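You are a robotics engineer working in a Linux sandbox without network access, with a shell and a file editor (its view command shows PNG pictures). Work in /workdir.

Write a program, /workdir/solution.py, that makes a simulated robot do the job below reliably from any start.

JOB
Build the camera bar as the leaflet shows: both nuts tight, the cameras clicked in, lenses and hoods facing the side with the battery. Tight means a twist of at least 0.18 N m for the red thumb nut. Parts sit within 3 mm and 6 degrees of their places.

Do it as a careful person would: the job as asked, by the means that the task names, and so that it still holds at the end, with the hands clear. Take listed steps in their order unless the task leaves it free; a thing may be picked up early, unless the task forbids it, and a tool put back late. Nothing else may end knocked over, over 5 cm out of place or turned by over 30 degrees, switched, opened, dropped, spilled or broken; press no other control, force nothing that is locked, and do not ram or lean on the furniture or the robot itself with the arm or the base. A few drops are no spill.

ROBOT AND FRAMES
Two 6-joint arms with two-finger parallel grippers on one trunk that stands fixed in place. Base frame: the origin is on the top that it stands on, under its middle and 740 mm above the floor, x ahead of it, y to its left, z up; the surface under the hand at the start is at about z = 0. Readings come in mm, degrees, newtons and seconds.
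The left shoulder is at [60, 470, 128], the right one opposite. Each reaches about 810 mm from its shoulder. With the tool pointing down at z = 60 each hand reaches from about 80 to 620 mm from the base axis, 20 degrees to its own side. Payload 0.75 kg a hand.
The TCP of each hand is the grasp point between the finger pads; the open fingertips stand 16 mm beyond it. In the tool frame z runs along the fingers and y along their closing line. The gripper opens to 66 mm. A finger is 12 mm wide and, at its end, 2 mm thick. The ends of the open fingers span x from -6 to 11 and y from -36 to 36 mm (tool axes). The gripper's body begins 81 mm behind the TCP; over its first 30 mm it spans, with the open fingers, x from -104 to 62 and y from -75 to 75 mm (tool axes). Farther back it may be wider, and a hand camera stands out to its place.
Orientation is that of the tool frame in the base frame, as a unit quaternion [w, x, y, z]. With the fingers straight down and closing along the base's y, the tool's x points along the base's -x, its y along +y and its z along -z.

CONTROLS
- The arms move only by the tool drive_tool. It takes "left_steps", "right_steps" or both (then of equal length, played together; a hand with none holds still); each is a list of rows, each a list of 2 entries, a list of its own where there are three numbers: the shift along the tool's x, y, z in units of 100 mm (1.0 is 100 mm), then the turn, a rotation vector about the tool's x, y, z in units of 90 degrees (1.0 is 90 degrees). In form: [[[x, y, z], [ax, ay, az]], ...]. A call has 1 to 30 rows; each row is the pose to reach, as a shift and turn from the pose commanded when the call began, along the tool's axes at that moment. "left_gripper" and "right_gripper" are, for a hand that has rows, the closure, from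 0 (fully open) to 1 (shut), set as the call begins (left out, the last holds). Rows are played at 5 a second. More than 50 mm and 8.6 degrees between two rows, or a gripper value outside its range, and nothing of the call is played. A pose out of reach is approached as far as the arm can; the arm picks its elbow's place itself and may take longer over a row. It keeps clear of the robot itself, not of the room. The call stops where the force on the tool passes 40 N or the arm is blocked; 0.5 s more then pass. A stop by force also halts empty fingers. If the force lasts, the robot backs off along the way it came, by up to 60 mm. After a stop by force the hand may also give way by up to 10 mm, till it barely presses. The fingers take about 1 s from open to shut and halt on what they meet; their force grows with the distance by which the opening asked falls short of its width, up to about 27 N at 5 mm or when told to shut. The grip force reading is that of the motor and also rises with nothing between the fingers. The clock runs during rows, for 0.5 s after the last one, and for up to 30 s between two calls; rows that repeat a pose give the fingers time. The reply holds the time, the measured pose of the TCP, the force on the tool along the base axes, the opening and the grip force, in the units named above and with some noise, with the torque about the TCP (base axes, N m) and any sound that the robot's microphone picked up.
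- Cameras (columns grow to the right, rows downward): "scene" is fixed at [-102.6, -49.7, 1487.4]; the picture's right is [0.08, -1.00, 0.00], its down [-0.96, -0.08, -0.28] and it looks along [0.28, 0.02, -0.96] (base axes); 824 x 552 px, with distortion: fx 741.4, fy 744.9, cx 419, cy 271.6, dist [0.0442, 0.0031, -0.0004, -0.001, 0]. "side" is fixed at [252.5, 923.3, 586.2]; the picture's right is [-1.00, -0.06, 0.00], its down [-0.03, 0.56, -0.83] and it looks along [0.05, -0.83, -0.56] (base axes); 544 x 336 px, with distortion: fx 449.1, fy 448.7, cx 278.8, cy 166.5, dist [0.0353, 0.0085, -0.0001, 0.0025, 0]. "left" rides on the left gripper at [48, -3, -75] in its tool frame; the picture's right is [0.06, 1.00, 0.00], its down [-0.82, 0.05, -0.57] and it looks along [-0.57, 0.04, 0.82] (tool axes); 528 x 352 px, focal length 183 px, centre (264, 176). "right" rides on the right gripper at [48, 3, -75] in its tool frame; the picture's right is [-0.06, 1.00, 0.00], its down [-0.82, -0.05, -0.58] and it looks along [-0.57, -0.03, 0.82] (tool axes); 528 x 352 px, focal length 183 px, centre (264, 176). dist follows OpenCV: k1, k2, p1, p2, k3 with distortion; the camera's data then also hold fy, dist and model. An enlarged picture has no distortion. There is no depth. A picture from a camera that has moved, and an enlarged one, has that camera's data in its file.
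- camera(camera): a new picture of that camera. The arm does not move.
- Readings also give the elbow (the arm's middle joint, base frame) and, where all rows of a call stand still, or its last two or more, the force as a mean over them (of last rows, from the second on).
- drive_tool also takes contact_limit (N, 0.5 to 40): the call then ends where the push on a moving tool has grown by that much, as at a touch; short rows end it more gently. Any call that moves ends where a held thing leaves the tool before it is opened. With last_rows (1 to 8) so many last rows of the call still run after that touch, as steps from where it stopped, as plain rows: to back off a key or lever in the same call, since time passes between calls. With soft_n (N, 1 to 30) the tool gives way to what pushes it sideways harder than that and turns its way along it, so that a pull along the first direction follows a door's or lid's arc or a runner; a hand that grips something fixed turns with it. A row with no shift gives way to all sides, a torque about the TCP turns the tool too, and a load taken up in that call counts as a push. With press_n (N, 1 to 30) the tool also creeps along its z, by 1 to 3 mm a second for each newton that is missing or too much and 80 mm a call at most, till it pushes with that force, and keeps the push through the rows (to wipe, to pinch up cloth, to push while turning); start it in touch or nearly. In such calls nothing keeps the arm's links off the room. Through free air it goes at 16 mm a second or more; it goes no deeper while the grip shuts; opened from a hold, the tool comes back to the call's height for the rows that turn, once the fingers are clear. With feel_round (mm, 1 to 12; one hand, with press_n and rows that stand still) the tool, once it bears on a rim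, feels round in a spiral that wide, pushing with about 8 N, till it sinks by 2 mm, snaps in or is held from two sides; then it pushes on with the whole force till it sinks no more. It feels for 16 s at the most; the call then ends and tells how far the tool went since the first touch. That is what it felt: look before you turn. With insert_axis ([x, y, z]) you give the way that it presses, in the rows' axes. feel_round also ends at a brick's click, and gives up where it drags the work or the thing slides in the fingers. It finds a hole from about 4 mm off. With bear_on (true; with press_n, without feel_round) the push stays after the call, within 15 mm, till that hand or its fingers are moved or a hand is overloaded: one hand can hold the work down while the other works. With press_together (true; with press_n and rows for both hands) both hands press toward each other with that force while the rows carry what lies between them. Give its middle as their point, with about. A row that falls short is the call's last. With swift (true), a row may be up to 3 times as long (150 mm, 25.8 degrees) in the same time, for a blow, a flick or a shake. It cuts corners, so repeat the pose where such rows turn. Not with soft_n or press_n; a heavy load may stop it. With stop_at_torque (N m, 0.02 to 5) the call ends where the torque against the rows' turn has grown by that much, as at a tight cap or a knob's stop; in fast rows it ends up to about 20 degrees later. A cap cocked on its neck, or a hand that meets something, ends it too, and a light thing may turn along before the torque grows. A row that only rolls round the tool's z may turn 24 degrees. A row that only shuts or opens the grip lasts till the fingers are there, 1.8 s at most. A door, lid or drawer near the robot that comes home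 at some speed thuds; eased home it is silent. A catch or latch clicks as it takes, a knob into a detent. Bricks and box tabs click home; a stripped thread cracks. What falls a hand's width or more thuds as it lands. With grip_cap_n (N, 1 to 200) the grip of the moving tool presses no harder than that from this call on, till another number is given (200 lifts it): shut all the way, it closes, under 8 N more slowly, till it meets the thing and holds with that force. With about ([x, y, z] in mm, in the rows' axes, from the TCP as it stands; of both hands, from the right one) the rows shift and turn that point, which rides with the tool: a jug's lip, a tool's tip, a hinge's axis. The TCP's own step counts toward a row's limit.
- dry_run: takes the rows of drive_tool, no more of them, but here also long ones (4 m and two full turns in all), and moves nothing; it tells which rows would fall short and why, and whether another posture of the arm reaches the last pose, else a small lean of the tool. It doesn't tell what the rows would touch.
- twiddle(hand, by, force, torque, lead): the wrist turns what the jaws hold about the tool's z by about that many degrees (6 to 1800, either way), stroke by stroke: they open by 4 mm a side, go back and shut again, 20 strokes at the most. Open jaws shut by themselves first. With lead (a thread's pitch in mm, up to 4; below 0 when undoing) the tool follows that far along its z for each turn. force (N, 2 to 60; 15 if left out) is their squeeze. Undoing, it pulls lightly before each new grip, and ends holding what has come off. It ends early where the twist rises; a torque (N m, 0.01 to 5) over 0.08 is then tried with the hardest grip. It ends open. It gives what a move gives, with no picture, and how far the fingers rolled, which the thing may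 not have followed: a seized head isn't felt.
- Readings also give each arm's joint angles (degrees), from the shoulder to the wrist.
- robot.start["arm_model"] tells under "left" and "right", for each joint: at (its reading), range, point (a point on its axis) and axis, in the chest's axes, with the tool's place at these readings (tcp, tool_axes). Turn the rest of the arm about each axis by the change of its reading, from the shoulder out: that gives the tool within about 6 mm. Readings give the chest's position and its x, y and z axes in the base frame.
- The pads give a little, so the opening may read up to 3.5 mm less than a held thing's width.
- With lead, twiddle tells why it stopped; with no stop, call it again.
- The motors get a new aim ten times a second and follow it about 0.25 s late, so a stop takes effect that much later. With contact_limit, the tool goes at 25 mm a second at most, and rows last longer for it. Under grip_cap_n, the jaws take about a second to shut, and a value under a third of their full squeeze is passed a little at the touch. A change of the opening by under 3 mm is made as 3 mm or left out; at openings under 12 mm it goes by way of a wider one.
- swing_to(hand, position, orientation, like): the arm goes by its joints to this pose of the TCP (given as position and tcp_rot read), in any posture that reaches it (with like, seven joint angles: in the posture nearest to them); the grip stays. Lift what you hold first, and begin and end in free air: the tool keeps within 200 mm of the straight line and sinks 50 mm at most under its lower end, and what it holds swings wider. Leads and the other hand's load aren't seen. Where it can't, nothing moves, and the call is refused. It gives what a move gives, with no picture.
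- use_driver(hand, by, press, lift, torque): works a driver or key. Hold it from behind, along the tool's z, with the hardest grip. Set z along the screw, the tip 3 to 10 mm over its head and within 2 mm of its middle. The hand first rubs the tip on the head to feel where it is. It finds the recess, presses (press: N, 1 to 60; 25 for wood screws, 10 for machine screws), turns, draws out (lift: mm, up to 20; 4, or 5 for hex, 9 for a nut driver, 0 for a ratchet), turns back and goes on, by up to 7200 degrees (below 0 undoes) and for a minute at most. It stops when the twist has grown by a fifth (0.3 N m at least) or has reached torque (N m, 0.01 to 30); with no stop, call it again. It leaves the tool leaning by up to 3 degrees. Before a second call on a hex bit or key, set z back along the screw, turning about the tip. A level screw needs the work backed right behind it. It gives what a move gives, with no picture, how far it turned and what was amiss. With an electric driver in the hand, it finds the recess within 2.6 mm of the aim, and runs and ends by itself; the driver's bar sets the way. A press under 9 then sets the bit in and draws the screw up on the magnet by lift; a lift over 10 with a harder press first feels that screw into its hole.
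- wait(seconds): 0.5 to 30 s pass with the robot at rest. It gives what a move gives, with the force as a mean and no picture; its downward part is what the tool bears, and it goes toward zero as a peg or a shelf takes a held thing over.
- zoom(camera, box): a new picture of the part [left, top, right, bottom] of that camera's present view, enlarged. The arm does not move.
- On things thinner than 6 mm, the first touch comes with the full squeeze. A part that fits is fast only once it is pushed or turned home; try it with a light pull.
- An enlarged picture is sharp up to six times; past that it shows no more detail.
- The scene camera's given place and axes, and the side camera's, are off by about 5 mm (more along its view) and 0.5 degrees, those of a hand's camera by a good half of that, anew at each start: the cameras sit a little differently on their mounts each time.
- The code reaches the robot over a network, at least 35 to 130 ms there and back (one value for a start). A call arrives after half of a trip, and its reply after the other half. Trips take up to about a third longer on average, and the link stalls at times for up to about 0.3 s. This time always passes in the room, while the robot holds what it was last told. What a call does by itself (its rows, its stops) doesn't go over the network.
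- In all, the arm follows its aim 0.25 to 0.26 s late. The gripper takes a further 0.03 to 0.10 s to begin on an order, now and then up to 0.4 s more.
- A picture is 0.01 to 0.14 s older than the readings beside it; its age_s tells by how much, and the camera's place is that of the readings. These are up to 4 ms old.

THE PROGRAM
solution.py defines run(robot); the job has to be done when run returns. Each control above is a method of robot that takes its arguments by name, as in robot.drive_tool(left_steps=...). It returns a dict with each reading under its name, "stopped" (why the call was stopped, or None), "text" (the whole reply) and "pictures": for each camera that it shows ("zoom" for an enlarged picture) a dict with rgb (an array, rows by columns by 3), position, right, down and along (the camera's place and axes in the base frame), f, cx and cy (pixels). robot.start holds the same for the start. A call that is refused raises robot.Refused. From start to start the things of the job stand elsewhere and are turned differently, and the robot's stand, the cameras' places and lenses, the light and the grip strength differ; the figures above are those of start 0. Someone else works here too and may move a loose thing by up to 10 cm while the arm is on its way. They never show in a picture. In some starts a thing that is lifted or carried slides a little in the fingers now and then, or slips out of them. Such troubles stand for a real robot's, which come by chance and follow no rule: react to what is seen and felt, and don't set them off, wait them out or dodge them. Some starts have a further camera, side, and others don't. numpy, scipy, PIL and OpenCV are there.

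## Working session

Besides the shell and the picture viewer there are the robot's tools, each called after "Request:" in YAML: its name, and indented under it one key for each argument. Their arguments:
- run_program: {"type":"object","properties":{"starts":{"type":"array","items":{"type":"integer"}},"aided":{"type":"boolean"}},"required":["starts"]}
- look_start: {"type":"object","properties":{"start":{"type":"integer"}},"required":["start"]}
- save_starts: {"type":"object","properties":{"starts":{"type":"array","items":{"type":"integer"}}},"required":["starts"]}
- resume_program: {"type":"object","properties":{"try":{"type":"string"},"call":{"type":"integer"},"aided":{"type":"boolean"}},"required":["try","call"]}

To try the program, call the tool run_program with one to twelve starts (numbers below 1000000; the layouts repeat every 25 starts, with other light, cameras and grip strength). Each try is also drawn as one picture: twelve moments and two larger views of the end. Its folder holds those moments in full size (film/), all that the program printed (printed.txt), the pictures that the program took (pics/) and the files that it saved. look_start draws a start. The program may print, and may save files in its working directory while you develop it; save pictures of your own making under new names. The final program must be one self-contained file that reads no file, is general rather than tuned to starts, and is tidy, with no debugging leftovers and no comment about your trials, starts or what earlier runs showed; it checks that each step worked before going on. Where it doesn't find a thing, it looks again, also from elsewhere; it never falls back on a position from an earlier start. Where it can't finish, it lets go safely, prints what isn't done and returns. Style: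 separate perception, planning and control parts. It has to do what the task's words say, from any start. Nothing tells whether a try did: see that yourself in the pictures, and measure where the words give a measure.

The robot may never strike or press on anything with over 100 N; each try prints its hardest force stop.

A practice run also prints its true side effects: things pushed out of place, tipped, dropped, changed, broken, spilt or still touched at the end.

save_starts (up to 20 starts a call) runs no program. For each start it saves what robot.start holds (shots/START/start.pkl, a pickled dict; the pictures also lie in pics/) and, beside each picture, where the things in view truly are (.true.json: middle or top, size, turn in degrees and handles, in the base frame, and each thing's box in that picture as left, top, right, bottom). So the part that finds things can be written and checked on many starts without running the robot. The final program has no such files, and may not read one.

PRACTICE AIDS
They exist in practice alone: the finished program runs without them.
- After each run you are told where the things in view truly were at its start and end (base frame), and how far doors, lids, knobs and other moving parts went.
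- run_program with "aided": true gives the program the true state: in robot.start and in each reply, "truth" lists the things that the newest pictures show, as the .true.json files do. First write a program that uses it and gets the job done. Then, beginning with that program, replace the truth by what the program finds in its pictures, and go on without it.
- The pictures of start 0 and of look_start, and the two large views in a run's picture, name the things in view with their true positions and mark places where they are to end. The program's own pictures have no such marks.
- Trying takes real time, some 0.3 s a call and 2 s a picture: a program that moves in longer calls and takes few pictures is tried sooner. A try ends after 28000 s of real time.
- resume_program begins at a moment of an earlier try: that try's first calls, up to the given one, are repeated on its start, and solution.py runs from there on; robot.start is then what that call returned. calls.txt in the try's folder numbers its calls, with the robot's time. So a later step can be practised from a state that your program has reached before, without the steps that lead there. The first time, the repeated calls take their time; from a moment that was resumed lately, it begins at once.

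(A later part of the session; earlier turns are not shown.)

```bash
cd /workdir && cat src/c_vision.py
```

```text
# ======================================================================================
# PERCEPTION: pictures and the edges in them
# ======================================================================================

class View:
    """One picture without distortion, with the camera's pose as it is read and as it is believed."""

    def __init__(self, picture):
        rgb = np.ascontiguousarray(picture["rgb"])
        self.focal = np.array([picture["f"], picture.get("fy", picture["f"])], float)
        self.centre = np.array([picture["cx"], picture["cy"]], float) - 0.5
        if np.any(picture.get("dist", 0)):
            matrix = np.array([[self.focal[0], 0, self.centre[0]], [0, self.focal[1], self.centre[1]], [0, 0, 1]])
            rgb = cv2.undistort(rgb, matrix, np.array(picture["dist"], float))
        self.image = cv2.GaussianBlur(rgb.astype(np.float32), (0, 0), 0.6)
        self.size = np.array(rgb.shape[1::-1])
        axes = np.column_stack([picture["right"], picture["down"], picture["along"]])
        self.read = frame(Rotation.from_matrix(axes).as_matrix(), picture["position"])
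        self.pose, self.blockers, self.camera, self.joints, self.tool = self.read, [], None, None, None

    def around(self, point, radius, pixel):
        """The part of the picture within a radius of a point, scaled so that a pixel is that many mm there."""
        middle, depth = self.project(point)
        scale = min(depth / self.focal[0] / pixel, 1.5)
        part, half = copy.copy(self), int(radius * self.focal[0] * scale / depth)
        low = np.maximum(middle * scale - half, 0).round()
        part.size = np.maximum(np.minimum(middle * scale + half, self.size * scale) - low, 8).astype(int)
        part.focal, part.centre = self.focal * scale, self.centre * scale - low
        matrix = np.column_stack([np.eye(2) * scale, -low])
        part.image = cv2.warpAffine(self.image, matrix, tuple(part.size), borderMode=cv2.BORDER_REPLICATE)
        return part

    def silhouette(self, shape, pose, grow=0):
        """The mask of the pixels that a shape covers, grown or shrunk by some pixels."""
        mask = np.zeros(self.size[::-1], np.uint8)
        for corners in shape.corners:
            pixels, depth = self.project(apply(pose, corners))
            if depth.min() > 5:
                cv2.fillConvexPoly(mask, cv2.convexHull(np.clip(pixels, -2e4, 2e4).round().astype(np.int32)), 1)
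        disc = cv2.getStructuringElement(cv2.MORPH_ELLIPSE, (2 * abs(grow) + 1,) * 2)
        return (cv2.dilate if grow > 0 else cv2.erode)(mask, disc) > 0

    def unblocked(self, margin):
        """The mask of the pixels that are clear of the view's blockers."""
        free = np.ones(self.size[::-1], bool)
        for shape, pose in self.blockers:
            free &= ~self.silhouette(shape, pose, margin)
        return free

    def project(self, points):
        local = apply(inverse(self.pose), points)
        depth = np.maximum(local[..., 2:], 1e-3)
        return local[..., :2] / depth * self.focal + self.centre, local[..., 2]

    def inside(self, pixels, margin=0):
        return np.all((pixels >= margin) & (pixels <= self.size - 1 - margin), axis=-1)

    def rays(self, pixels):
        flat = (np.asarray(pixels, float) - self.centre) / self.focal
        return np.concatenate([flat, np.ones_like(flat[..., :1])], axis=-1) @ self.pose[:3, :3].T

    def on_level(self, pixels, z):
        """Where the pixels' rays meet the level z."""
        rays, eye = self.rays(pixels), self.pose[:3, 3]
        return eye + rays * ((z - eye[2]) / rays[..., 2:])

    def hidden(self, points, others):
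        """Which points are behind one of the (shape, pose) pairs or behind the view's own blockers."""
        hidden = np.zeros(len(points), bool)
        for shape, pose in itertools.chain(others, self.blockers):
            back = inverse(pose)
            hidden |= shape.hides(apply(back, self.pose[:3, 3]), apply(back, points))
        return hidden

    def sample(self, pixels, image=None):
        pixels = np.asarray(pixels, np.float32)
        flat = pixels.reshape(-1, 2)
        padded = np.resize(flat, ((len(flat) // 1024 + 1) * 1024, 2)).reshape(-1, 1024, 2)
        image = self.image if image is None else image
        values = cv2.remap(image, padded, None, cv2.INTER_LINEAR, borderMode=cv2.BORDER_REPLICATE)
        return values.reshape((-1,) + image.shape[2:])[:len(flat)].reshape(pixels.shape[:-1] + image.shape[2:])


class Contour:
    """Short pieces of the edges that a view shows of a shape at a pose."""

    def __init__(self, view, shape, pose, others=(), spacing=11.0):
        table = shape.edges
        ends = [view.project(apply(pose, table[:, k:k + 3])) for k in (0, 3)]
        near = np.maximum(np.minimum(ends[0][1], ends[1][1]), 25.0)
        length = np.linalg.norm(table[:, 3:6] - table[:, :3], axis=1)
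        span = np.minimum(np.linalg.norm(ends[1][0] - ends[0][0], axis=1), 2 * length * view.focal[0] / near)
        counts = np.clip(np.round(span / spacing), 1, 80).astype(int)
        index = np.repeat(np.arange(len(table)), counts)
        share = (np.concatenate([np.arange(n) for n in counts]) + 0.5) / counts[index]
        self.index, self.share = index, share
        eye = apply(inverse(pose), view.pose[:3, 3])
        points, outward, weight = self.locate(table, eye)
        step = (table[index, 3:6] - table[index, :3]) / counts[index, None] * 0.4
        pixels, depth = view.project(apply(pose, points))
        keep = (weight > 0) & (depth > 20) & view.inside(pixels, 3)
        for offset in (-1, 1):
            probe = (points + 0.35 * outward + offset * step)[keep]
            keep[keep] = ~(shape.hides(eye, probe) | view.hidden(apply(pose, probe), others))
        half = (view.project(apply(pose, points + step))[0] - view.project(apply(pose, points - step))[0]) / 2
        size = np.linalg.norm(half, axis=1)
        keep &= size > 0.3
        self.index, self.share, self.points = index[keep], share[keep], points[keep]
        self.pixels, self.half = pixels[keep], half[keep]
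        self.normal = unit(self.half[:, ::-1] * (1, -1))
        self.weight = weight[keep] * np.minimum(size[keep] / (0.4 * spacing), 1.0)
        self.offsets = self.strengths = None

    def locate(self, table, eye):
        """The pieces' middles as the eye sees them, the way out of the shape there, and their weights."""
        row = table[self.index]
        along = unit(row[:, 3:6] - row[:, :3])
        axis = row[:, :3] + self.share[:, None] * (row[:, 3:6] - row[:, :3])
        n1, n2, radius = row[:, 6:9], row[:, 9:12], row[:, 12]
        sight = eye - axis
        rod = ~n1.any(axis=1)
        seen1, seen2 = (n1 * sight).sum(1) > radius, (n2 * sight).sum(1) > radius
        across = sight - along * (sight * along).sum(1, keepdims=True)
        side = unit(np.cross(along, across))
        side *= np.where(rod, np.where(np.arange(len(row)) % 2, 1, -1), np.sign((side * (n1 + n2)).sum(1)))[:, None]
        lean = np.clip(radius / np.maximum(np.linalg.norm(across, axis=1), 1e-6), 0, 0.9)[:, None]
        tangent = side * np.sqrt(1 - lean ** 2) + unit(across) * lean
        crease = (seen1 & seen2) | ((radius == 0) & ~rod)
        outward = np.where(crease[:, None], unit(n1 + n2), tangent)
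        weight = row[:, 13] * (rod | seen1 | seen2) / np.where(crease, 1 + radius ** 2, 1)
        return axis + radius[:, None] * outward, outward, weight

    def search(self, view, reach, keep=3):
        """Finds the few strongest steps of colour across each piece, within reach pixels."""
        steps = np.arange(-reach - 1.5, reach + 1.6, 0.75)
        lines = self.pixels[:, None] + np.linspace(-1, 1, 5)[:, None] * self.half[:, None]
        profile = view.sample(lines[:, :, None] + steps[:, None] * self.normal[:, None, None]).mean(axis=1)
        change = profile[:, 2:] - profile[:, :-2]
        grey = change.mean(axis=2, keepdims=True)
        slope = np.sqrt(grey[..., 0] ** 2 + 1.5 * ((change - grey) ** 2).sum(axis=2))
        before, here, after = slope[:, :-2], slope[:, 1:-1], slope[:, 2:]
        where = steps[2:-2] + 0.75 * 0.5 * (before - after) / np.minimum(before - 2 * here + after, -1e-6)
        contrast = here / (np.sqrt(profile[:, 2:-2].mean(axis=2) + 10.0) * 0.9)
        strength = np.where((here > before) & (here >= after), contrast ** 2 / (1 + contrast ** 2), 0.0)
        best = np.argsort(-strength, axis=1)[:, :keep]
        self.strengths = np.take_along_axis(strength, best, 1)
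        self.offsets = np.where(self.strengths > 0, np.take_along_axis(where, best, 1), 1e3)
        return self

    def match(self, view, pose, blur):
        """How far each piece lies from its step in pixels, and how sure that match is (0 to 1)."""
        moved = ((view.project(apply(pose, self.points))[0] - self.pixels) * self.normal).sum(1)
        apart = self.offsets - moved[:, None]
        odds = self.strengths * np.exp(-0.5 * (apart / blur) ** 2)
        total = odds.sum(1)
        return (odds * apart).sum(1) / (total + 1e-12), total / (total + 0.12)

    def rows(self, view, pose, pivot):
        """How the pieces move across their edges, in pixels, with a twist of the shape about the pivot."""
        world = apply(pose, self.points)
        local = apply(inverse(view.pose), world)
        scaled = self.normal * view.focal / local[:, 2:]
        gradient = np.column_stack([scaled, -(scaled * local[:, :2]).sum(1) / local[:, 2]]) @ view.pose[:3, :3].T
        return np.hstack([gradient, np.radians(np.cross(world - pivot, gradient))])


class EdgeMap:
    """How strong an edge of each of eight directions is near each pixel of an image."""

    def __init__(self, image, slack):
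        image = cv2.GaussianBlur(image, (0, 0), 0.3 + 0.15 * slack)
        grey = image.mean(axis=2, keepdims=True)
        channels = np.concatenate([grey, 1.2 * (image - grey)], axis=2)
        scale = (1.0 + 0.15 * slack) / (np.sqrt(grey + 10.0) * 0.9 * 8 / 1.5)
        gx, gy = (cv2.Sobel(channels, cv2.CV_32F, *order) * scale for order in ((1, 0), (0, 1)))
        xx, xy, yy = (cv2.GaussianBlur((a * b).sum(axis=2), (0, 0), 0.8) for a, b in ((gx, gx), (gx, gy), (gy, gy)))
        disc = cv2.getStructuringElement(cv2.MORPH_ELLIPSE, (2 * int(slack) + 1,) * 2)
        layers = []
        for angle in np.arange(8) * np.pi / 8:
            c, s = np.cos(angle), np.sin(angle)
            across, along = c * c * xx + 2 * c * s * xy + s * s * yy, s * s * xx - 2 * c * s * xy + c * c * yy
            energy = np.maximum(across - 4 * along, 0)
            layer = cv2.GaussianBlur(cv2.dilate(energy / (0.6 + energy), disc), (0, 0), 0.3 + 0.4 * slack)
            layers.append(layer - 0.5 * cv2.blur(layer, (8 * int(slack) + 9,) * 2))
        self.layers = np.pad(np.stack(layers).astype(np.float32), ((0, 0), (1, 1), (1, 1)))

    def score(self, pixels, normals, weights):
        """The mean response of pieces at pixels (placings, pieces, 2) with these normals and weights."""
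        layer = np.round(np.arctan2(normals[..., 1], normals[..., 0]) * 8 / np.pi).astype(int) % 8
        u = np.clip(np.round(pixels[..., 0]).astype(int) + 1, 0, self.layers.shape[2] - 1)
        v = np.clip(np.round(pixels[..., 1]).astype(int) + 1, 0, self.layers.shape[1] - 1)
        return self.layers[layer, v, u] @ weights / weights.sum()


def likely_poses(view, shape, pose, covariance, others=(), count=6, slack=3):
    """Tries many poses drawn from the covariance of a twist and returns the few that suit the edges best."""
    contour = Contour(view, shape, pose, others)
    if len(contour.points) < 5:
        return [pose]
    random = np.random.default_rng(0)
    chosen = random.permutation(len(contour.points))[:140]
    values, vectors = np.linalg.eigh(covariance)
    draws = random.standard_normal((12000, 6)) * 1.3
    twists = draws @ (vectors * np.sqrt(np.maximum(values, 0))).T
    spins = Rotation.from_rotvec(twists[:, 3:], degrees=True).as_matrix()
    spun = (contour.points[chosen] @ pose[:3, :3].T) @ spins.transpose(0, 2, 1)
    pixels = view.project(spun + (pose[:3, 3] + twists[:, :3])[:, None])[0]
    scores = EdgeMap(view.image, slack).score(pixels, contour.normal[chosen], contour.weight[chosen])
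    found = []
    for k in np.argsort(-scores)[:400]:
        if all(np.abs(pixels[k] - pixels[j]).mean() > 0.7 * slack for j in found):
            found.append(k)
            if len(found) == count:
                break
    return [nudged(pose, twists[k]) for k in found]


class Fit:
    """The pose near a guess at which a shape's edges lie best on those in some views.

    score is the share of the edges that is found, seen their length in pieces, merit what speaks for the pose
    against other ways to lie, surprise its squared distance from the guess in standard deviations, credit the
    score less a toll for that, and information the inverse covariance of its twist from the pictures alone.
    """

    def __init__(self, views, shape, guess, doubt, others=(), reaches=(6, 4, 3, 2), start=None):
        self.pose, prior = guess if start is None else start, np.linalg.inv(doubt)
        for reach in reaches:
            contours = [(view, Contour(view, shape, self.pose, others).search(view, reach)) for view in views]
            for blur in reach * np.array([0.6, 0.45, 0.35, 0.3]):
                self.information, pull = np.eye(6) * 1e-6, -prior @ twist_between(guess, self.pose)
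                for view, contour in contours:
                    apart, sure = contour.match(view, self.pose, blur)
                    rows = contour.rows(view, self.pose, self.pose[:3, 3])
                    weighted = rows.T * (sure * contour.weight / blur ** 2)
                    self.information, pull = self.information + weighted @ rows, pull + weighted @ apart
                self.pose = nudged(self.pose, np.linalg.solve(self.information + prior, pull))
        self.seen = sum(contour.weight.sum() for _, contour in contours)
        self.score = sum(c.match(view, self.pose, 0.7)[1] @ c.weight for view, c in contours) / (self.seen + 2.0)
        self.doubt, self.merit = np.linalg.inv(self.information + prior), self.seen * (self.score - 0.45)
        moved = twist_between(guess, self.pose)
        self.surprise = min(moved @ prior @ moved, 50.0)
        self.credit = self.score - 0.004 * self.surprise

    @classmethod
    def anywhere(cls, view, shape, guess, doubt, others=(), count=6):
        """The best fit within the whole of the doubt, which may be many pixels wide."""
        starts = [guess] + likely_poses(view, shape, guess, doubt, others, count)
        return max((cls([view], shape, guess, doubt, others, (5, 3, 2), start) for start in starts),
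                   key=lambda fit: fit.credit)

    @classmethod
    def closely(cls, views, shape, guess, doubt, others=()):
        """The best fit in a wide view, the first one, refined with closer views."""
        rough = cls.anywhere(views[0], shape, guess, doubt, others)
        starts = [rough.pose] + [guess] * int(rough.surprise > 6)
        return max((cls(views, shape, guess, doubt, others, start=start) for start in starts),
                   key=lambda fit: fit.credit)


class Lie:
    """How a loose thing lies in some views: the fit of its shape, and whether that is flat on its level or askew.

    expected tells that it lies much as it was guessed to.
    """

    FLAT = doubt_of(4.0, 4.0, 0.6, 0.25, 0.25, 4.0)
    ASKEW = doubt_of(4.0, 4.0, 6.0, 10.0, 10.0, 6.0)

    def __init__(self, views, kind, guess, flat, others):
        self.views, self.kind, self.others, self.flat, self.expected = views, kind, others, flat, True
        self.fit = Fit.closely(views, kind.shape, guess, self.FLAT if flat else self.ASKEW / 4, others)

    def reconsider(self, level):
        """Tries all ways in which the thing could lie there, and takes one that suits clearly better."""
        base = np.r_[apply(self.fit.pose, self.kind.middle)[:2], level]
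        for flat, doubt in ((True, self.FLAT), (False, self.ASKEW)):
            starts = self.likely_ways(base, flat)[:14]
            rough = [Fit(self.views[:1], self.kind.shape, start, doubt, self.others, (7, 5, 3, 2)) for start in starts]
            fits = [Fit(self.views, self.kind.shape, starts[k], doubt, self.others, start=rough[k].pose)
                    for k in np.argsort([-fit.merit for fit in rough])[:5]]
            best = max(fits, key=lambda fit: fit.merit, default=self.fit)
            log("  reconsidered", flat, self.fit.score, self.fit.merit, best.score, best.merit, best.pose[2, :3])  # DEV
            if best.merit > self.fit.merit + (1.5 + 0.02 * best.seen) * (-1 if flat and not self.flat else 1):
                self.fit, self.flat, self.expected = best, flat, False
        if self.kind in ENDS:
            end, length = ENDS[self.kind]
            fits = [Fit(self.views, self.kind.shape, pose, self.FLAT / 4, self.others)
                    for pose in (self.fit.pose, self.fit.pose @ shift(z=length) @ turn(0, 180))]
            ends = [Fit(self.views, end, fit.pose, self.FLAT / 25, (), (4, 2)) for fit in fits]
            merits = [fit.seen * (fit.score - 0.27) for fit in ends]
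            log("  ends", fits[0].score, fits[1].score, *merits)  # DEV
            if fits[1].score > fits[0].score - 0.15 and merits[1] > merits[0] + 0.5:
                self.fit = fits[1]

    def convinces(self, familiar):
        """Whether the thing is there; as many a box suits some way to lie, a new one has to show its colour too."""
        view, kind, fit = self.views[-1], self.kind, self.fit
        if familiar and self.expected:
            return shows(view, kind, fit)
        return fit.score > (0.45 if kind is NUT else 0.6) and coloured(view, kind, fit.pose) and self.has_own_edges()

    def has_own_edges(self):
        """Whether the close view shows the thing's edges also where known things have none."""
        view = self.views[-1]
        contour = Contour(view, self.kind.shape, self.fit.pose, self.others).search(view, 2)
        weight = contour.weight.copy()
        for shape, pose in self.others:
            known = Contour(view, shape, pose, spacing=6.0).pixels
            weight[np.linalg.norm(contour.pixels[:, None] - known, axis=-1).min(axis=1, initial=np.inf) < 8] = 0.0
        share = contour.match(view, self.fit.pose, 1.0)[1] @ weight / (weight.sum() + 2.0)
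        log("   own edges", share, weight.sum())  # DEV
        return share > (0.3 if self.kind is NUT else 0.45)

    def likely_ways(self, base, flat):
        """For each way to lie and each half turn, the pose near a point that suits the wide view, the best first."""
        view, kind, random = self.views[0], self.kind, np.random.default_rng(0)
        edges, reach = EdgeMap(view.image, 3), min(10 + kind.size.max() / 7, 28)
        slides = np.array(list(itertools.product(*[np.arange(-reach, reach, 2.5)] * 2, (0,) if flat else (0, 12))))
        leans = [np.eye(4)] + [turn(axis, angle) for axis in (0, 1) for angle in (-22, 22, 45) if not flat]
        found = []
        for rest, lean, yaws in itertools.product(kind.rests, leans, np.arange(0, 360, 10).reshape(2, -1)):
            tried = []
            for spin in (turn(2, yaw) @ lean @ LYING[rest] for yaw in yaws):
                pose = shift(*base + kind.height(spin) / 2 * Z) @ spin @ shift(*-kind.middle)
                contour = Contour(view, kind.shape, pose, self.others)
                some = random.permutation(len(contour.points))[:50]
                if len(some) > 5:
                    pixels = view.project(apply(pose, contour.points[some]) + slides[:, None])[0]
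                    scores = edges.score(pixels, contour.normal[some], contour.weight[some])
                    tried.append((scores.max(), shift(*slides[scores.argmax()]) @ pose))
            found += sorted(tried, key=lambda entry: -entry[0])[:1]
        return [pose for _, pose in sorted(found, key=lambda entry: -entry[0])]


def fit_pinched(views, kind, guess, pinch, others):
    """The fit of a thing between the finger pads, where it can slide along them and turn about their closing line."""
    def fit_near(pose, slide, swing):
        lever = np.eye(6)
        lever[:3, 3:] = np.radians(np.cross(np.eye(3), pose[:3, 3] - pinch[:3, 3])).T
        doubt = lever @ doubt_in(pinch, slide, 0.8, slide, 0.7, swing, 0.7) @ lever.T
        return Fit.closely(views, kind.shape, pose, doubt, others)

    fit = fit_near(guess, 2.0, 3.0)
    if fit.score > 0.64:
        return fit
    swung = [pinch @ turn(1, angle) @ inverse(pinch) @ guess for angle in (-36, -18, 0, 18, 36)]
    slid = max((fit_near(pose, 9.0, 7.0) for pose in swung), key=lambda fit: fit.merit)
    log("  slid?", fit.score, slid.score, slid.seen, twist_between(guess, slid.pose))  # DEV
    return slid if slid.score > max(fit.score + 0.08, 0.62) else fit


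def tints(image):
    """Redness, blueness and lightness on a logarithmic scale."""
    red, green, blue = np.moveaxis(np.log(image + 4.0), -1, 0)
    return np.stack([red - green, blue - green, (red + green + blue) / 3], axis=-1)


def colour_bearer(kind, pose):
    """The shape that shows a kind's colour; the sides of a standing upright only mirror what is round it."""
    return Shape().block((-10, -10, 99), (10, 10, 100)) if kind is UPRIGHT and pose[2, 2] > 0.9 else kind.shape


def coloured(view, kind, pose):
    """Whether what a view shows within a kind's outline could be its colour."""
    tint, free = tints(view.image), view.unblocked(0)
    body = tint[view.silhouette(colour_bearer(kind, pose), pose, -2) & free]
    ring = tint[view.silhouette(kind.shape, pose, 22) & ~view.silhouette(kind.shape, pose, 4) & free]
    if not len(body) or not len(ring):
        return False
    seen = np.median(body, axis=0) - Z * np.median(ring[:, 2])
    log("   colour", seen)  # DEV
    return all(low < value < high for value, (low, high) in zip(seen, CLOSE_COLOURS[kind.colour]))


def shows(view, kind, fit):
    """Whether a fit is good enough to be a thing of its kind; a knurled nut may be told by its redness instead."""
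    if kind is not NUT or fit.score > 0.62:
        return fit.score > 0.5
    redness, body = tints(view.image)[..., 0], view.silhouette(kind.shape, fit.pose, -2) & view.unblocked(0)
    return fit.score > 0.2 and body.any() and (redness[body] > np.percentile(redness, 20) + 0.3).mean() > 0.7


def tints_on_face(view, pose, points, normal, others):
    """The tints at those points of a face that a view shows from well in front, with nothing in their way."""
    points = apply(pose, points + normal)
    pixels, depth = view.project(points)
    facing = unit(view.pose[:3, 3] - points) @ (pose[:3, :3] @ normal) > 0.3
    return tints(view.sample(pixels))[facing & (depth > 0) & view.inside(pixels, 3) & ~view.hidden(points, others)]


def label_vote(view, pose, others):
    """1 if a view shows the label where a battery at a pose has it, -1 if it shows the blue body there, else 0."""
    label = tints_on_face(view, pose, BATTERY.spots[:, 0], Y, others)
    body = tints(view.image[view.silhouette(BATTERY.shape, pose, -1)])
    if len(label) < 2 or not len(body):
        return 0
    blue = np.r_[unit(COLOURS["blue"][:2]), 0.0]
    log("   label", np.percentile(body @ blue, 80) - label @ blue, label[:, 2] - np.percentile(body[:, 2], 20))  # DEV
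    if np.median(label @ blue) > np.percentile(body @ blue, 80) - 0.25:
        return -1
    return int(np.median(label[:, 2]) > np.percentile(body[:, 2], 20) + 0.3)


def lens_vote(view, pose, others):
    """1 if a view shows a camera's lenses darker than nearly all round them, -1 if it shows none there, else 0."""
    circle, contrasts = np.array([turn(1, angle)[:3, 0] for angle in range(0, 360, 30)]), []
    for x, z, radius in LENSES:
        inner, outer = (tints_on_face(view, pose, (x, -14, z) + size * circle, -Y, others)[:, 2]
                        for size in (0.4 * radius, radius + 2.5))
        if min(len(inner), len(outer)) > 6:
            contrasts.append(np.percentile(outer, 30) - np.median(inner))
    log("   lenses", np.array(contrasts)) if contrasts else None  # DEV
    return int(np.median(contrasts) > 0.33) - int(np.median(contrasts) < 0.17) if len(contrasts) > 1 else 0


def wall_votes(view, pose):
    """For each lookalike of a hood, 1 if the view shows its back wall, -1 if it shows the background there, else 0.

    The shade inside a hood is reddish too, but far darker than a wall.
    """
    tint, free, votes = tints(cv2.GaussianBlur(view.image, (0, 0), 1.0)), view.unblocked(2), np.zeros(2)
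    inner, outer = ([view.silhouette(HOOD.shape, pose @ alike, grow) for alike in HOOD.lookalikes] for grow in (-3, 3))
    for k in (0, 1):
        wall, roof = inner[k] & ~outer[1 - k] & free, inner[0] & inner[1] & free
        beside = (cv2.dilate(wall.astype(np.uint8), np.ones((41, 41))) > 0) & ~outer[0] & ~outer[1] & free
        if min(wall.sum(), roof.sum(), beside.sum()) > 400:
            own, body = (np.median(tint[part, 0]) - np.median(tint[beside, 0]) for part in (wall, roof))
            shade = np.median(tint[roof, 2]) - np.median(tint[wall, 2])
            log("   wall", k, wall.sum(), own, body, shade)  # DEV
            votes[k] = (body > 0.15) * (int(own > 0.7 * body and shade < 1.5) - int(own < 0.35 * body))
    return votes


def votes_in(view, kind, pose, others=()):
    """How well each of a kind's lookalikes suits a view."""
    if kind is HOOD:
        return wall_votes(view, pose)
    vote = {CAMERA: lens_vote, BATTERY: label_vote}.get(kind)
    return np.array([vote(view, pose @ alike, others) if vote else 0 for alike in kind.lookalikes], float)
```

```bash
cd /workdir && cat src/d_calibration.py src/e_survey.py
```

```text
# ======================================================================================
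# PERCEPTION: where the hands and the cameras truly are
# ======================================================================================

class Calibration:
    """Estimates the joints' offsets, the cameras' mounts and the arms' mounts from sightings of the foot.

    nominal holds the arms as the readings describe them, kinematics the arms where they truly stand.
    """

    SLICES = {"left": slice(0, 18), "right": slice(18, 36), "scene": slice(36, 42), "foot": slice(42, 45)}
    ARM_SPREAD = [1.0, 0.5, 0.5, 2.5, 2.5, 3.5] + [3.0, 3.0, 3.5, 0.35, 0.35, 0.35] + [3.0, 3.0, 2.0, 0.5, 0.5, 0.1]
    SPREAD = np.array(ARM_SPREAD * 2 + [5.0, 5.0, 10.0, 0.5, 0.5, 0.5] + [30.0, 30.0, 5.0])
    JITTER = doubt_of(0.25, 0.25, 0.3, 0.08, 0.08, 0.06)

    def __init__(self, start):
        self.nominal, self.kinematics = ({hand: Kinematics(hand, start) for hand in HANDS} for _ in range(2))
        self.begin(np.eye(4))

    def begin(self, foot):
        self.values, self.covariance = np.zeros(len(self.SPREAD)), np.diag(self.SPREAD ** 2)
        self.foot_guess, self.sightings = FOOT.levelled(foot, 0.0), []

    def offsets(self, hand):
        return self.values[self.SLICES[hand]][:6]

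    def camera(self, view, values=None):
        """Where a view's camera truly is."""
        own = (self.values if values is None else values)[self.SLICES[view.camera]]
        if view.camera == "scene":
            return nudged(view.read, own)
        arm = self.nominal[view.camera]
        true, read = arm.forward([view.joints + own[:6], view.joints])
        mount = nudged(arm.shoulder, own[12:]) @ inverse(arm.shoulder)
        return mount @ true @ inverse(read) @ view.read @ nudged(np.eye(4), own[6:12])

    def foot(self, values=None):
        x, y, yaw = (self.values if values is None else values)[self.SLICES["foot"]]
        return nudged(self.foot_guess, np.array([x, y, 0, 0, 0, yaw]))

    def _seen(self, view, values):
        return view.read @ inverse(self.camera(view, values)) @ self.foot(values)

    def _jacobian(self, view):
        here = self._seen(view, self.values)
        jacobian = np.zeros((6, len(self.values)))
        for k in itertools.chain(*(range(s.start, s.stop) for s in (self.SLICES[view.camera], self.SLICES["foot"]))):
            moved = self.values.copy()
            moved[k] += 0.01
            jacobian[:, k] = twist_between(here, self._seen(view, moved)) / 0.01
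        return here, jacobian

    def foot_doubt(self, view):
        """The covariance of the twist by which the foot may seem to be off in this view."""
        jacobian = self._jacobian(view)[1]
        return jacobian @ self.covariance @ jacobian.T + 4 * self.JITTER

    def add(self, view, foot, information):
        """Takes in the pose at which the view shows the foot, with the information matrix of its twist."""
        weight = np.linalg.inv(np.linalg.inv(information) + self.JITTER)
        self.sightings.append((view, view.read @ inverse(view.pose) @ foot, weight))
        for _ in range(4):
            normal, pull = np.diag(self.SPREAD ** -2), -self.values / self.SPREAD ** 2
            for seen_in, seen, weight in self.sightings:
                expected, jacobian = self._jacobian(seen_in)
                miss = twist_between(expected, seen)
                trust = weight / (1 + miss @ weight @ miss / 40)
                normal, pull = normal + jacobian.T @ trust @ jacobian, pull + jacobian.T @ trust @ miss
            self.covariance = np.linalg.inv(normal)
            self.values = self.values + self.covariance @ pull

        for hand in HANDS:
            self.kinematics[hand].shoulder = nudged(self.nominal[hand].shoulder, self.values[self.SLICES[hand]][12:])


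# ======================================================================================
# PERCEPTION: finding things anywhere on the table
# ======================================================================================

def joined(tiles):
    """One picture from enlarged pictures of a camera that has not moved."""
    focal = tiles[0]["f"]
    corners = np.array([(np.array([(0, 0), tile["rgb"].shape[1::-1]]) - (tile["cx"], tile["cy"])) * focal / tile["f"]
                        for tile in tiles])
    low = corners[:, 0].min(axis=0)
    size = tuple(np.ceil(corners[:, 1].max(axis=0) - low).astype(int))
    total = np.zeros(size[::-1] + (4,), np.float32)
    for tile, corner in zip(tiles, corners[:, 0]):
        scale = focal / tile["f"]
        ramp = np.minimum.outer(*(np.minimum(np.arange(n), np.arange(n)[::-1]) for n in tile["rgb"].shape[:2]))
        layers = (np.dstack([tile["rgb"], np.ones(ramp.shape)]) * ramp[..., None]).astype(np.float32)
        total += cv2.warpAffine(layers, np.column_stack([np.eye(2) * scale, corner - low + (scale - 1) / 2]), size)
    return dict(tiles[0], rgb=total[..., :3] / np.maximum(total[..., 3:], 1e-6), cx=-low[0], cy=-low[1])


def table_grid(step, z=0.0):
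    """Points all over the table's top, or over it."""
    x, y = np.meshgrid(np.arange(-30, 730, step), np.arange(-660, 660, step), indexing="ij")
    return np.dstack([x, y, np.full(x.shape, z)])


class Plan:
    """What a view shows on one level, as if seen from straight above."""

    def __init__(self, view, step, z):
        self.points = table_grid(step, z)
        self.pixels, depth = view.project(self.points)
        self.known = view.inside(self.pixels) & (depth > 0)
        self.image = view.sample(self.pixels, cv2.GaussianBlur(view.image, (0, 0), 0.3 * step))


class Survey:
    """Finds things in one view by their outlines and colours; the wooden top tells what is grey in its light.

    With effort 0 it expects them to lie as usual, with 1 in any way and also on the foot, with 2 askew as well.
    level_at tells what a thing would lie on at a point, and doubt_at what to take off a kind's mark there.
    """

    WOOD, DAYLIGHT, GLARE = np.array([0.15, -0.44, 0.0]), np.array([-0.6, 0.8]), 248
    ABOVE = View({"rgb": np.zeros((400, 400, 3)), "f": 1e4, "cx": 200, "cy": 200,
                  "right": X, "down": -Y, "along": -Z, "position": (0, 0, 1e4)})

    def __init__(self, view, level_at, doubt_at, effort=0):
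        self.view, self.level_at, self.doubt_at, self.effort = copy.copy(view), level_at, doubt_at, effort
        self.plain, self.free, self.taken, self.marks = view, view.unblocked(2).astype(np.float32), [], {}
        plan = Plan(view, 10.0, 0.0)
        top = tints(plan.image[plan.known])
        top = top[top[:, 2] > 3.0]
        if len(top) < 50:
            raise Mishap("the table is not in view")
        self.grey = np.median(top[top[:, 1] < np.percentile(top[:, 1], 35)], axis=0) - self.WOOD

    def take(self, kind, pose):
        """Leaves what this thing covers out of further searches."""
        if any(other is kind and at is pose for other, at in self.taken):
            return
        self.taken.append((kind, pose))
        if kind is not TRAY:
            self.view.blockers = self.view.blockers + [(kind.shape, pose)]
        if kind is not TRAY and not (kind is FOOT and self.effort):
            self.free[self.view.silhouette(kind.shape, pose, 2)] = 0

    def likeness(self, image, kind):
        """How well each pixel has a kind's hue, which pales where it is overexposed, and its lightness."""
        red, blue, spread, _ = COLOURS[kind.colour]
        tint = tints(image) - self.grey
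        depth = np.linalg.norm(tint[..., :2], axis=-1) / (np.hypot(red, blue) + 1e-3)
        paled = np.where(image.max(axis=-1) > self.GLARE, np.clip(depth, 0.35, 1), 1)
        off = tint[..., :2] / paled[..., None] - (red, blue)
        if red == 0:
            off -= np.clip(off @ self.DAYLIGHT, 0, 0.2)[..., None] * self.DAYLIGHT
        hue = np.exp(-0.5 * (off ** 2).sum(axis=-1) / spread ** 2)
        return hue.astype(np.float32), tint[..., 2].astype(np.float32)

    def candidates(self, kind, rest, count):
        """The poses at which the top of a kind that lies in some way suits the view best."""
        lying = kind.rests[rest]
        size = np.abs(lying[:3, :3]) @ kind.size
        outline = Contour(self.ABOVE, kind.shape, lying, spacing=np.clip(size[:2].max() / 10, 4, 14))
        points = apply(lying, outline.points)
        step, height = 2.0 if size.max() < 150 else 3.5, np.median(points[:, 2])
        plan = Plan(self.view, step, height + 2)
        layers = np.pad(EdgeMap(plan.image, 1).layers[:, 1:-1, 1:-1], ((0, 0), (70, 70), (70, 70)))
        hue, light = self.likeness(plan.image, kind)
        colour = 0.8 * hue + np.float32({"white": 0.25, "metal": 0.25, "dark": -0.1}.get(kind.colour, 0)) * light
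        rows, columns = hue.shape
        offsets = np.indices((2 * int(np.hypot(*size[:2]) / 2 / step) + 9,) * 2).transpose(1, 2, 0)
        offsets = (offsets - offsets.mean()) * step
        best, best_yaw = np.full(hue.shape, -1.0), np.zeros(hue.shape)
        period = 360 if kind is FOOT else 90 if abs(size[0] - size[1]) < 1 else 180
        for yaw in np.arange(0, period, np.clip(600 / size[:2].max(), 3, 15)):
            spin = turn(2, yaw)[:2, :2]
            normals = (outline.normal * (1, -1)) @ spin.T
            directions = np.round(np.arctan2(normals[:, 0], normals[:, 1]) * 8 / np.pi).astype(int) % 8
            total = np.zeros(hue.shape, np.float32)
            for (row, column), layer, weight in zip((points[:, :2] @ spin.T / step).round().astype(int) + 70,
                                                    directions, outline.weight / outline.weight.sum()):
                total += np.float32(weight) * layers[layer, row:row + rows, column:column + columns]
            outside = (np.abs(offsets @ spin) - size[:2] / 2).max(axis=-1)
            within, ring = outside < -1, (outside > 1) & (outside < 4 * step)
            kernel = (within / within.sum() - ring / ring.sum()).astype(np.float32)
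            total += cv2.filter2D(colour, -1, kernel)
            best_yaw[total > best] = yaw
            best = np.maximum(best, total)
        best = np.where(plan.known, (best + 0.3 * cv2.blur(hue, (9, 9))) * self.view.sample(plan.pixels, self.free), 0)
        found = []
        while len(found) < count and best.max() > 0.35:
            row, column = np.unravel_index(best.argmax(), best.shape)
            level = self.level_at(plan.points[row, column]) if kind in PARTS else 0.0
            x, y, _ = self.view.on_level(plan.pixels[row, column], level + height)
            found.append(kind.resting(rest, x, y, level, best_yaw[row, column]))
            cv2.circle(best, (int(column), int(row)), int(0.6 * size[:2].min() / step) + 5, 0.0, -1)
        return found

    def examine(self, kind, pose):
        """A mark for a kind near a pose (None if that place is hidden), and the pose that earns it."""
        scale = np.linalg.norm(kind.size)
        view = self.view.around(apply(pose, kind.middle), 0.6 * scale + 30, 0.45 + scale / 400)
        if self.effort < 2:
            fit = Fit([view], kind.shape, pose, doubt_of(6, 6, 0.2, 0.05, 0.05, 6), reaches=(7, 4, 2.5))
        else:
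            fit = Fit.anywhere(view, kind.shape, shift(z=5) @ pose, doubt_of(7, 7, 4, 12, 12, 10), count=4)
        free = self.view.sample(self.view.project(view.on_level(np.indices(view.size).T, 0.0))[0], self.free) > 0.9
        body = colour_bearer(kind, pose)
        whole = view.silhouette(body, fit.pose, -1)
        ring = view.silhouette(body, fit.pose, 9) & ~view.silhouette(body, fit.pose, 2) & free
        if (whole & free).sum() <= 0.4 * whole.sum() or not ring.any():
            return None, pose
        hue, light = self.likeness(view.image, kind)
        due = min(np.median(light[ring]) + COLOURS[kind.colour][3], np.log(self.GLARE) - self.grey[2])
        stands_out = np.median(light[whole & free]) - due
        hue, hue_around = hue[whole & free].mean(), hue[ring].mean()
        mark = fit.score * min(hue / 0.45, 1) * np.clip(1 + 1.5 * stands_out, 0, 1) + 0.3 * (hue - hue_around)
        return mark + {NUT: 0.2, TRAY: 0.2, UPRIGHT: 0.12 if self.effort else 0.18}.get(kind, 0.0), fit.pose

    def marked(self, kind, count, rests):
        """Marks and poses for a kind that lies in one of these ways, the best first."""
        marked = []
        for rest in rests:
            for pose in self.candidates(kind, rest, count + 5):
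                middle = apply(pose, kind.middle)
                turned = shift(*middle) @ turn(2, 180) @ shift(*-middle) @ pose
                marked += [self.examine(kind, guess) for guess in ([pose, turned] if kind in (FOOT, HOOD) else [pose])]
        marked = [(mark - self.doubt_at(kind, apply(pose, kind.middle)), pose)
                  for mark, pose in marked if mark is not None]
        return sorted(marked, key=lambda entry: -entry[0])

    def has_room(self, kind, pose):
        """Whether a thing could be there without being inside one that is known, or inside the leaflet's sheet."""
        rivals = [other.boxes.at(at) for other, at in self.taken if other in (PARTS if kind in PARTS else (FOOT, TRAY))]
        rivals += [other.boxes[:1].grown(-9).at(at) for other, at in self.taken if other is LEAFLET]
        return all(kind.boxes.at(pose).clearance(boxes) > (-3 if self.effort < 2 else -6) for boxes in rivals)

    def find(self, wanted, least):
        """(kind, pose) pairs for up to so many things of each wanted kind that earn a least mark, best first."""
        found = []
        for bar, kind in itertools.product((0.92, least), wanted):
            missing = wanted[kind] - sum(other is kind for other, _ in found)
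            if missing > 0 and kind not in self.marks:
                self.marks[kind] = self.marked(kind, missing, list(kind.rests)[:None if self.effort else kind.usual])
            for mark, pose in self.marks.get(kind, ()):
                if mark > bar and missing > 0 and self.has_room(kind, pose):
                    found.append((kind, pose))
                    log("  found", kind.name, round(mark, 2), apply(pose, kind.middle), pose[2, :3].round(1))  # DEV
                    self.take(kind, pose)
                    missing -= 1
        return found

    def right_edge(self):
        """How far to the right the wooden top reaches at least, up to the wall; zero if the view does not tell."""
        plan = Plan(self.view, 4.0, 0.0)
        seen = plan.known & (self.view.sample(plan.pixels, self.free) > 0.9)
        wood = seen & (np.linalg.norm((tints(plan.image) - self.grey - self.WOOD)[..., :2], axis=-1) < 0.17)
        first = wood.argmax(axis=1)
        edges = -plan.points[0, first, 1]
        edges = edges[wood.any(axis=1) & seen[np.arange(len(first)), np.maximum(first - 3, 0)] & (edges > 550)]
        return np.percentile(edges, 25) if len(edges) > 25 else 0.0

    def leaflet(self):
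        """The pose of the leaflet, which leans back and faces the robot from the far side of the table."""
        view = self.view.around(np.array([560.0, 0, 100]), 520, 2.8)
        fit = Fit.anywhere(view, LEAFLET.shape, shift(500), doubt_of(50, 70, 4, 0.3, 0.5, 2), count=8)
        log("  leaflet", fit.score, fit.pose[:3, 3])  # DEV
        if fit.score < 0.55:
            raise Mishap("the leaflet is not to be seen")
        self.take(LEAFLET, fit.pose)
        return fit.pose
```

```bash
cd /workdir && cat src/f_world.py src/l_eyes.py
```

```text
# ======================================================================================
# PLANNING: what stands where
# ======================================================================================

class Thing:
    """A thing that lies flat on a level, or askew if that is None.

    votes tell how well each of its kind's lookalikes suits what has been seen, familiar that there is little doubt
    about how it lies, and vetted that it has been made sure that a hand can still take it when its turn comes.
    """

    def __init__(self, kind, pose, level):
        self.kind, self.pose, self.level = kind, pose, level
        self.votes, self.familiar, self.vetted = np.zeros(len(kind.lookalikes)), False, False

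    @property
    def middle(self):
        return apply(self.pose, self.kind.middle)

    @property
    def options(self):
        """The lookalikes that it may still be."""
        return [k for k, votes in enumerate(self.votes) if votes > self.votes.max() - 1.0]

    @property
    def levelled(self):
        return self.pose if self.level is None else self.kind.levelled(self.pose, self.level)

    def found_at(self, pose, level):
        """Takes the pose that a close look has shown; if that is quite another, the votes so far are void."""
        pose = self.kind.alike(pose, self.pose)
        if gap_between(self.pose, pose)[1] > 45:
            self.votes[:] = 0.0
        self.pose, self.level, self.familiar = pose, level, True

    def vote(self, votes):
        """Takes in votes, and takes the thing to be turned as the best lookalike; tells that turn."""
        alikes, votes = self.kind.lookalikes, self.votes + votes
        best, votes = alikes[votes.argmax()], np.maximum(votes - votes.max(), -2.5)
        self.pose = self.pose @ best
        self.votes = np.array([votes[np.argmin([np.abs(best @ a - b).max() for b in alikes])] for a in alikes])
        return best


class World:
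    """The things that have been found, the build's steps, and the room that the robot must keep out of.

    doubted holds things that were not there when a hand came, missed the place where each kind was last lost, and
    shunned the (hand, pose) pairs that led to mishaps. The room is free up to side on the right and far ahead.
    """

    TABLE = Boxes.between(((-400, -900, -100), (1100, 900, 0)))
    UNKNOWN = Boxes.between(((0, -400, 0), (700, 400, 120)), ((200, -600, 0), (700, 600, 120)))
    MAST = Boxes.between(((-52, -52, 0), (52, 52, 45)), ((-300, -32, 0), (32, 32, 900)))

    def __init__(self, kinematics):
        self.kinematics, self.steps = kinematics, leaflet_steps()
        self.clear()

    def clear(self):
        self.things, self.doubted, self.shunned, self.missed = [], [], [], {}
        self.surveyed, self.side, self.far = False, 580.0, 660.0

    def of(self, *kinds):
        return [thing for thing in self.things if thing.kind in kinds]

    def add(self, kind, pose):
        """Notes a thing; as it stands on the table, the wall can only begin beyond it."""
        middle, flat = apply(pose, kind.middle), np.abs(pose[2, :3]).max() > 0.998
        level = 0.0 if kind in (FOOT, TRAY, LEAFLET) else self.level_at(middle) if flat else None
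        self.things.append(Thing(kind, pose, level))
        self.side = max(self.side, -middle[1] + 50)
        self.far = max(self.far, pose[0, 3] + 200 if kind is LEAFLET else middle[0] + 45)
        return self.things[-1]

    def lose(self, thing):
        self.things.remove(thing)
        if thing.familiar:
            self.missed[thing.kind] = thing.middle

    def drop(self, thing):
        """Loses a thing that has slipped from a hand, unless it was right over its place, where it may sit now."""
        step, self.missed[thing.kind] = self.next_step, thing.middle
        place = thing.kind.alike(self.place_of(step), thing.pose)
        if step.kind is thing.kind and is_near(place, thing.pose, step.depth + 22, 25):
            thing.pose, thing.level, thing.familiar = place, None, False
        else:
            self.lose(thing)

    def forget(self, thing):
        self.lose(thing)
        self.doubted.append(thing)

    def doubt_at(self, kind, point):
        """What speaks against a thing at a point: vain looks there, a loss far from it, or the foot without a loss."""
        letdowns = sum(thing.kind is kind and np.linalg.norm(thing.middle - point) < 15 for thing in self.doubted)
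        away = np.hypot(*(self.missed.get(kind, point) - point)[:2])
        on_foot = kind not in self.missed and self.level_at(point) > TRAY_FLOOR
        return 0.15 * (letdowns + np.clip(away / 150 - 0.8, 0, 1) + on_foot)

    def lacking(self, kinds):
        """How many things are yet to be found of each of these kinds that is not complete."""
        return {kind: kind.count - len(self.of(kind)) for kind in kinds if len(self.of(kind)) < kind.count}

    @property
    def foot(self):
        return self.of(FOOT)[0]

    @property
    def built(self):
        return [self.foot] + [step.thing for step in self.steps if step.thing]

    @property
    def next_step(self):
        return next((step for step in self.steps if not step.fast), None)

    @property
    def exposed(self):
        """The steps whose parts are only put on, with nothing on them yet, so that they could be knocked off."""
        covered = [carrier for step in self.steps if step.thing for carrier in step.carriers]
        return [step for step in self.steps
                if step.thing and (step.kind in (CRADLE, HOOD) or not step.fast) and step not in covered]

    def reopen(self, step):
        self.lose(step.thing)
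        step.thing, step.turns, step.fast = None, 0.0, False

    def loose(self, *kinds):
        return [thing for thing in self.of(*kinds) if thing not in self.built]

    @staticmethod
    def move(things, pose):
        """Moves the first of some things to a pose, and the others with it."""
        change = pose @ np.linalg.inv(things[0].pose)
        for thing in things:
            thing.pose = change @ thing.pose

    @staticmethod
    def shape_of(things):
        """Some things as one shape, in the frame of the first."""
        shape = Shape()
        for thing in things:
            shape.add(thing.kind.shape, inverse(things[0].pose) @ thing.pose)
        return shape

    def place_of(self, step):
        """Where a step's part goes, given how the parts that carry it sit."""
        nominal = self.foot.pose @ step.place
        if not step.carriers or not all(carrier.thing for carrier in step.carriers):
            return nominal
        if step.kind is RAIL:
            a, b = (apply(carrier.thing.pose, (0, 0, 126)) for carrier in step.carriers)
            return shift(*(a + b) / 2 - 26 * Z) @ turn(2, np.degrees(np.arctan2(*(b - a)[1::-1])))
        carrier = step.carriers[0]
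        seat = carrier.kind.alike(carrier.thing.pose, self.foot.pose @ carrier.place)
        place = seat @ inverse(carrier.place) @ step.place
        return frame(nominal[:3, :3], place[:3, 3]) if step.kind is NUT else place

    def last_step(self, kind):
        return [step for step in self.steps if step.kind is kind][-1]

    def boxes_before(self, step):
        """The room that the parts will take which have yet to be built in before a step."""
        return [early.kind.boxes.at(self.foot.pose @ early.place) for early in self.steps[:self.steps.index(step)]
                if not early.thing]

    def gate_of(self, step):
        """The shift from a step's place to where the hand comes down."""
        return shift(*-step.gate * self.foot.pose[:3, 1])

    def level_at(self, point):
        """The height of what a thing would lie on at a point."""
        for kind, half, level in ((FOOT, (122, 63), 14.0), (TRAY, (138, 143), TRAY_FLOOR)):
            if any((np.abs(apply(inverse(thing.pose), point)[:2]) < half).all() for thing in self.of(kind)):
                return level
        return 0.0

    def level_under(self, thing):
        """The height from which a thing rises, though it may lean on something."""
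        if thing.level is not None:
            return thing.level
        return max(self.level_at(thing.middle), thing.middle[2] - thing.kind.height(thing.pose) / 2 - 12)

    def overlaps(self, thing, pose):
        """Whether a thing at a pose would be where another part is known to be."""
        boxes = thing.kind.boxes.at(pose)
        return any(other.familiar and boxes.clearance(other.kind.boxes.at(other.pose)) < -9
                   for other in self.loose(thing.kind) if other is not thing)

    def spots(self, step):
        """Poses all over that part of the table and the trays which the hands reach well."""
        points = itertools.product(range(90, 500, step), range(-440, 441, step))
        return np.array([shift(x, y, self.level_at((x, y, 0))) for x, y in points])

    def near(self, point, distance):
        return [thing for thing in self.things
                if np.linalg.norm(thing.middle - point) < distance + np.linalg.norm(thing.kind.size) / 2]

    def shapes_near(self, point, *without, within=150):
        """The (shape, pose) pairs that may hide what is at a point."""
        return [(thing.kind.shape, thing.pose) for thing in self.near(point, within) if thing not in without]

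    def obstacles(self, *without):
        """The table first, the robot's mast, the room beyond the table, and the things."""
        wall = Boxes.between(((-400, -self.side - 200, 0), (1100, -self.side, 1200)),
                             ((self.far, -900, 0), (1100, 900, 1200)))
        return Boxes.join(self.TABLE, self.MAST, wall, *(() if self.surveyed else (self.UNKNOWN,)),
                          *(thing.kind.boxes.at(thing.pose) for thing in self.things if thing not in without))


# ======================================================================================
# CONTROL: the cameras, and the arms' ways through the room
# ======================================================================================

class Eyes:
    """Takes pictures, and notes on each where its camera truly is and which of the robot's parts it shows."""

    MAST_FOOT = Boxes.between(((-50, -50, 0), (50, 50, 30))).shape()

    def __init__(self, link, calibration, arms):
        self.link, self.calibration, self.arms = link, calibration, arms
        self.lenses = {camera: View(link.reading["pictures"][camera]) for camera in HANDS + ("scene",)}

    def _noted(self, view, camera):
        view.camera = camera
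        if camera in HANDS:
            arm = self.arms[camera]
            view.joints = arm.nominal.solve(view.read @ inverse(arm.mount))
            view.tool = arm.kinematics.forward(view.joints + self.calibration.offsets(camera))
            view.blockers = [(finger_shape(arm.opening), view.tool)]
        else:
            bodies = [boxes for arm in self.arms.values() for boxes in
                      (arm.kinematics.body(arm.joints, gripper_boxes(arm.opening)), arm.kinematics.base())]
            view.blockers = [(Boxes.join(*bodies).shape(), np.eye(4)), (self.MAST_FOOT, np.eye(4))]
        view.pose = self.calibration.camera(view)
        return view

    def outlook(self, camera):
        """A camera's present view, without a new picture."""
        view = copy.copy(self.lenses[camera])
        if camera in HANDS:
            view.read = self.arms[camera].read_pose @ self.arms[camera].mount
        return self._noted(view, camera)

    def wide(self, camera):
        return self._noted(View(self.link.call("camera", camera=camera)["pictures"][camera]), camera)

    def _zoom(self, camera, corner, size):
        box = [int(round(edge)) for edge in (*corner, *corner + size)]
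        return self.link.call("zoom", camera=camera, box=box)["pictures"]["zoom"]

    def close(self, camera, points, margin=12.0):
        """An enlarged view of some points and so many mm round them; finer than the shapes are known is of no use."""
        view = self.outlook(camera)
        pixels, depth = view.project(np.atleast_2d(points))
        pixels, per_mm = np.clip(pixels, 0, view.size), view.focal[0] / max(np.median(depth), 30.0)
        low, high = pixels.min(axis=0) - margin * per_mm, pixels.max(axis=0) + margin * per_mm
        size = view.size * min(max(((high - low) / view.size).max(), 0.2 * per_mm, 1 / 6), 0.9)
        corner = np.clip((low + high - size) / 2, 0, view.size - size)
        return self._noted(View(self._zoom(camera, corner, size)), camera)

    def table(self):
        """The scene camera's view of the whole table, joined from enlarged pictures."""
        view = self.outlook("scene")
        pixels, depth = view.project(table_grid(20).reshape(-1, 3))
        pixels = pixels[view.inside(pixels)]
        zoom = np.clip(np.median(depth) / view.focal[0] / 0.7, 1.5, 4)
        size, low, high = view.size / zoom, pixels.min(axis=0), pixels.max(axis=0)
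        counts = np.ceil((high - low - size) / (size - 100 / zoom)).astype(int) + 1
        corners = itertools.product(*map(np.linspace, low, np.maximum(high - size, low), counts))
        tiles = [self._zoom("scene", np.array(corner), size) for corner in corners
                 if (np.abs(pixels - corner - size / 2) < 0.45 * size).all(axis=1).any()]
        return self._noted(View(joined(tiles)), "scene")


class Mover:
    """Takes an arm through free air, with the other one drawn up out of its way."""

    PARKED = {"left": np.array([-8.0, -5, 35, 0, 30, 0]), "right": np.array([8.0, -5, 35, 0, 30, 0])}

    def __init__(self, world, arms):
        self.world, self.arms = world, arms
        self.margins, self.trails = dict.fromkeys(HANDS, 25.0), dict.fromkeys(HANDS, ())

    def other(self, arm):
        return self.arms[HANDS[1 - HANDS.index(arm.hand)]]

    def nearest_first(self, point):
        return sorted(self.arms.values(), key=lambda arm: np.linalg.norm(arm.pose[:3, 3] - point))

    def parked_bodies(self):
        """For each hand, the room that the other arm takes while it is parked."""
        others = {hand: self.other(arm) for hand, arm in self.arms.items()}
        return {hand: Boxes.join(arm.kinematics.body(self.PARKED[arm.hand], gripper_boxes(arm.OPEN)),
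                                 arm.kinematics.base()) for hand, arm in others.items()}

    def router(self, arm, opening=None):
        in_hand = arm.in_hand if opening is None else gripper_boxes(opening)
        obstacles = Boxes.join(self.world.obstacles(arm.thing), self.other(arm).body)
        return Router(arm.kinematics, in_hand.grown(self.margins[arm.hand]), obstacles)

    def travel(self, arm, joints, opening=None):
        """Goes to the joint angles; False if no way is found."""
        arm.synced = False
        arm.unstretch()
        way = self.router(arm, opening).route(arm.joints, joints, self.trails[arm.hand])
        log("  travel", arm.hand, joints.round(), None if way is None else len(way))  # DEV
        if way is None:
            return False
        self.trails[arm.hand] = (*self.trails[arm.hand], *way[:-1])[-12:]
        arm.sync()
        stopped = arm.follow(way[1:], opening=opening)
        if arm.thing:
            arm.thing.pose = arm.pose @ inverse(arm.grasp.pose)
        if stopped:
            raise Mishap(f"the {arm.hand} arm was stopped on its way ({stopped})")
        if np.abs(arm.joints - joints).max() > 8:
            raise Mishap(f"the {arm.hand} arm has not arrived")
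        return True

    def park(self, arm):
        if np.abs(arm.joints - self.PARKED[arm.hand]).max() > 9 and not self.travel(arm, self.PARKED[arm.hand]):
            raise Mishap(f"the {arm.hand} arm finds no way out")

    def go(self, arm, joints, opening=None):
        self.park(self.other(arm))
        return self.travel(arm, joints, opening)

    def go_near(self, arm, choices, costs=0.0):
        """Goes to the nearest of some rows of joint angles that can be reached; tells its index, or None."""
        for index in np.argsort(Router.stride(choices, arm.joints) + costs)[:5]:
            if self.go(arm, choices[index]):
                return index
        return None
```

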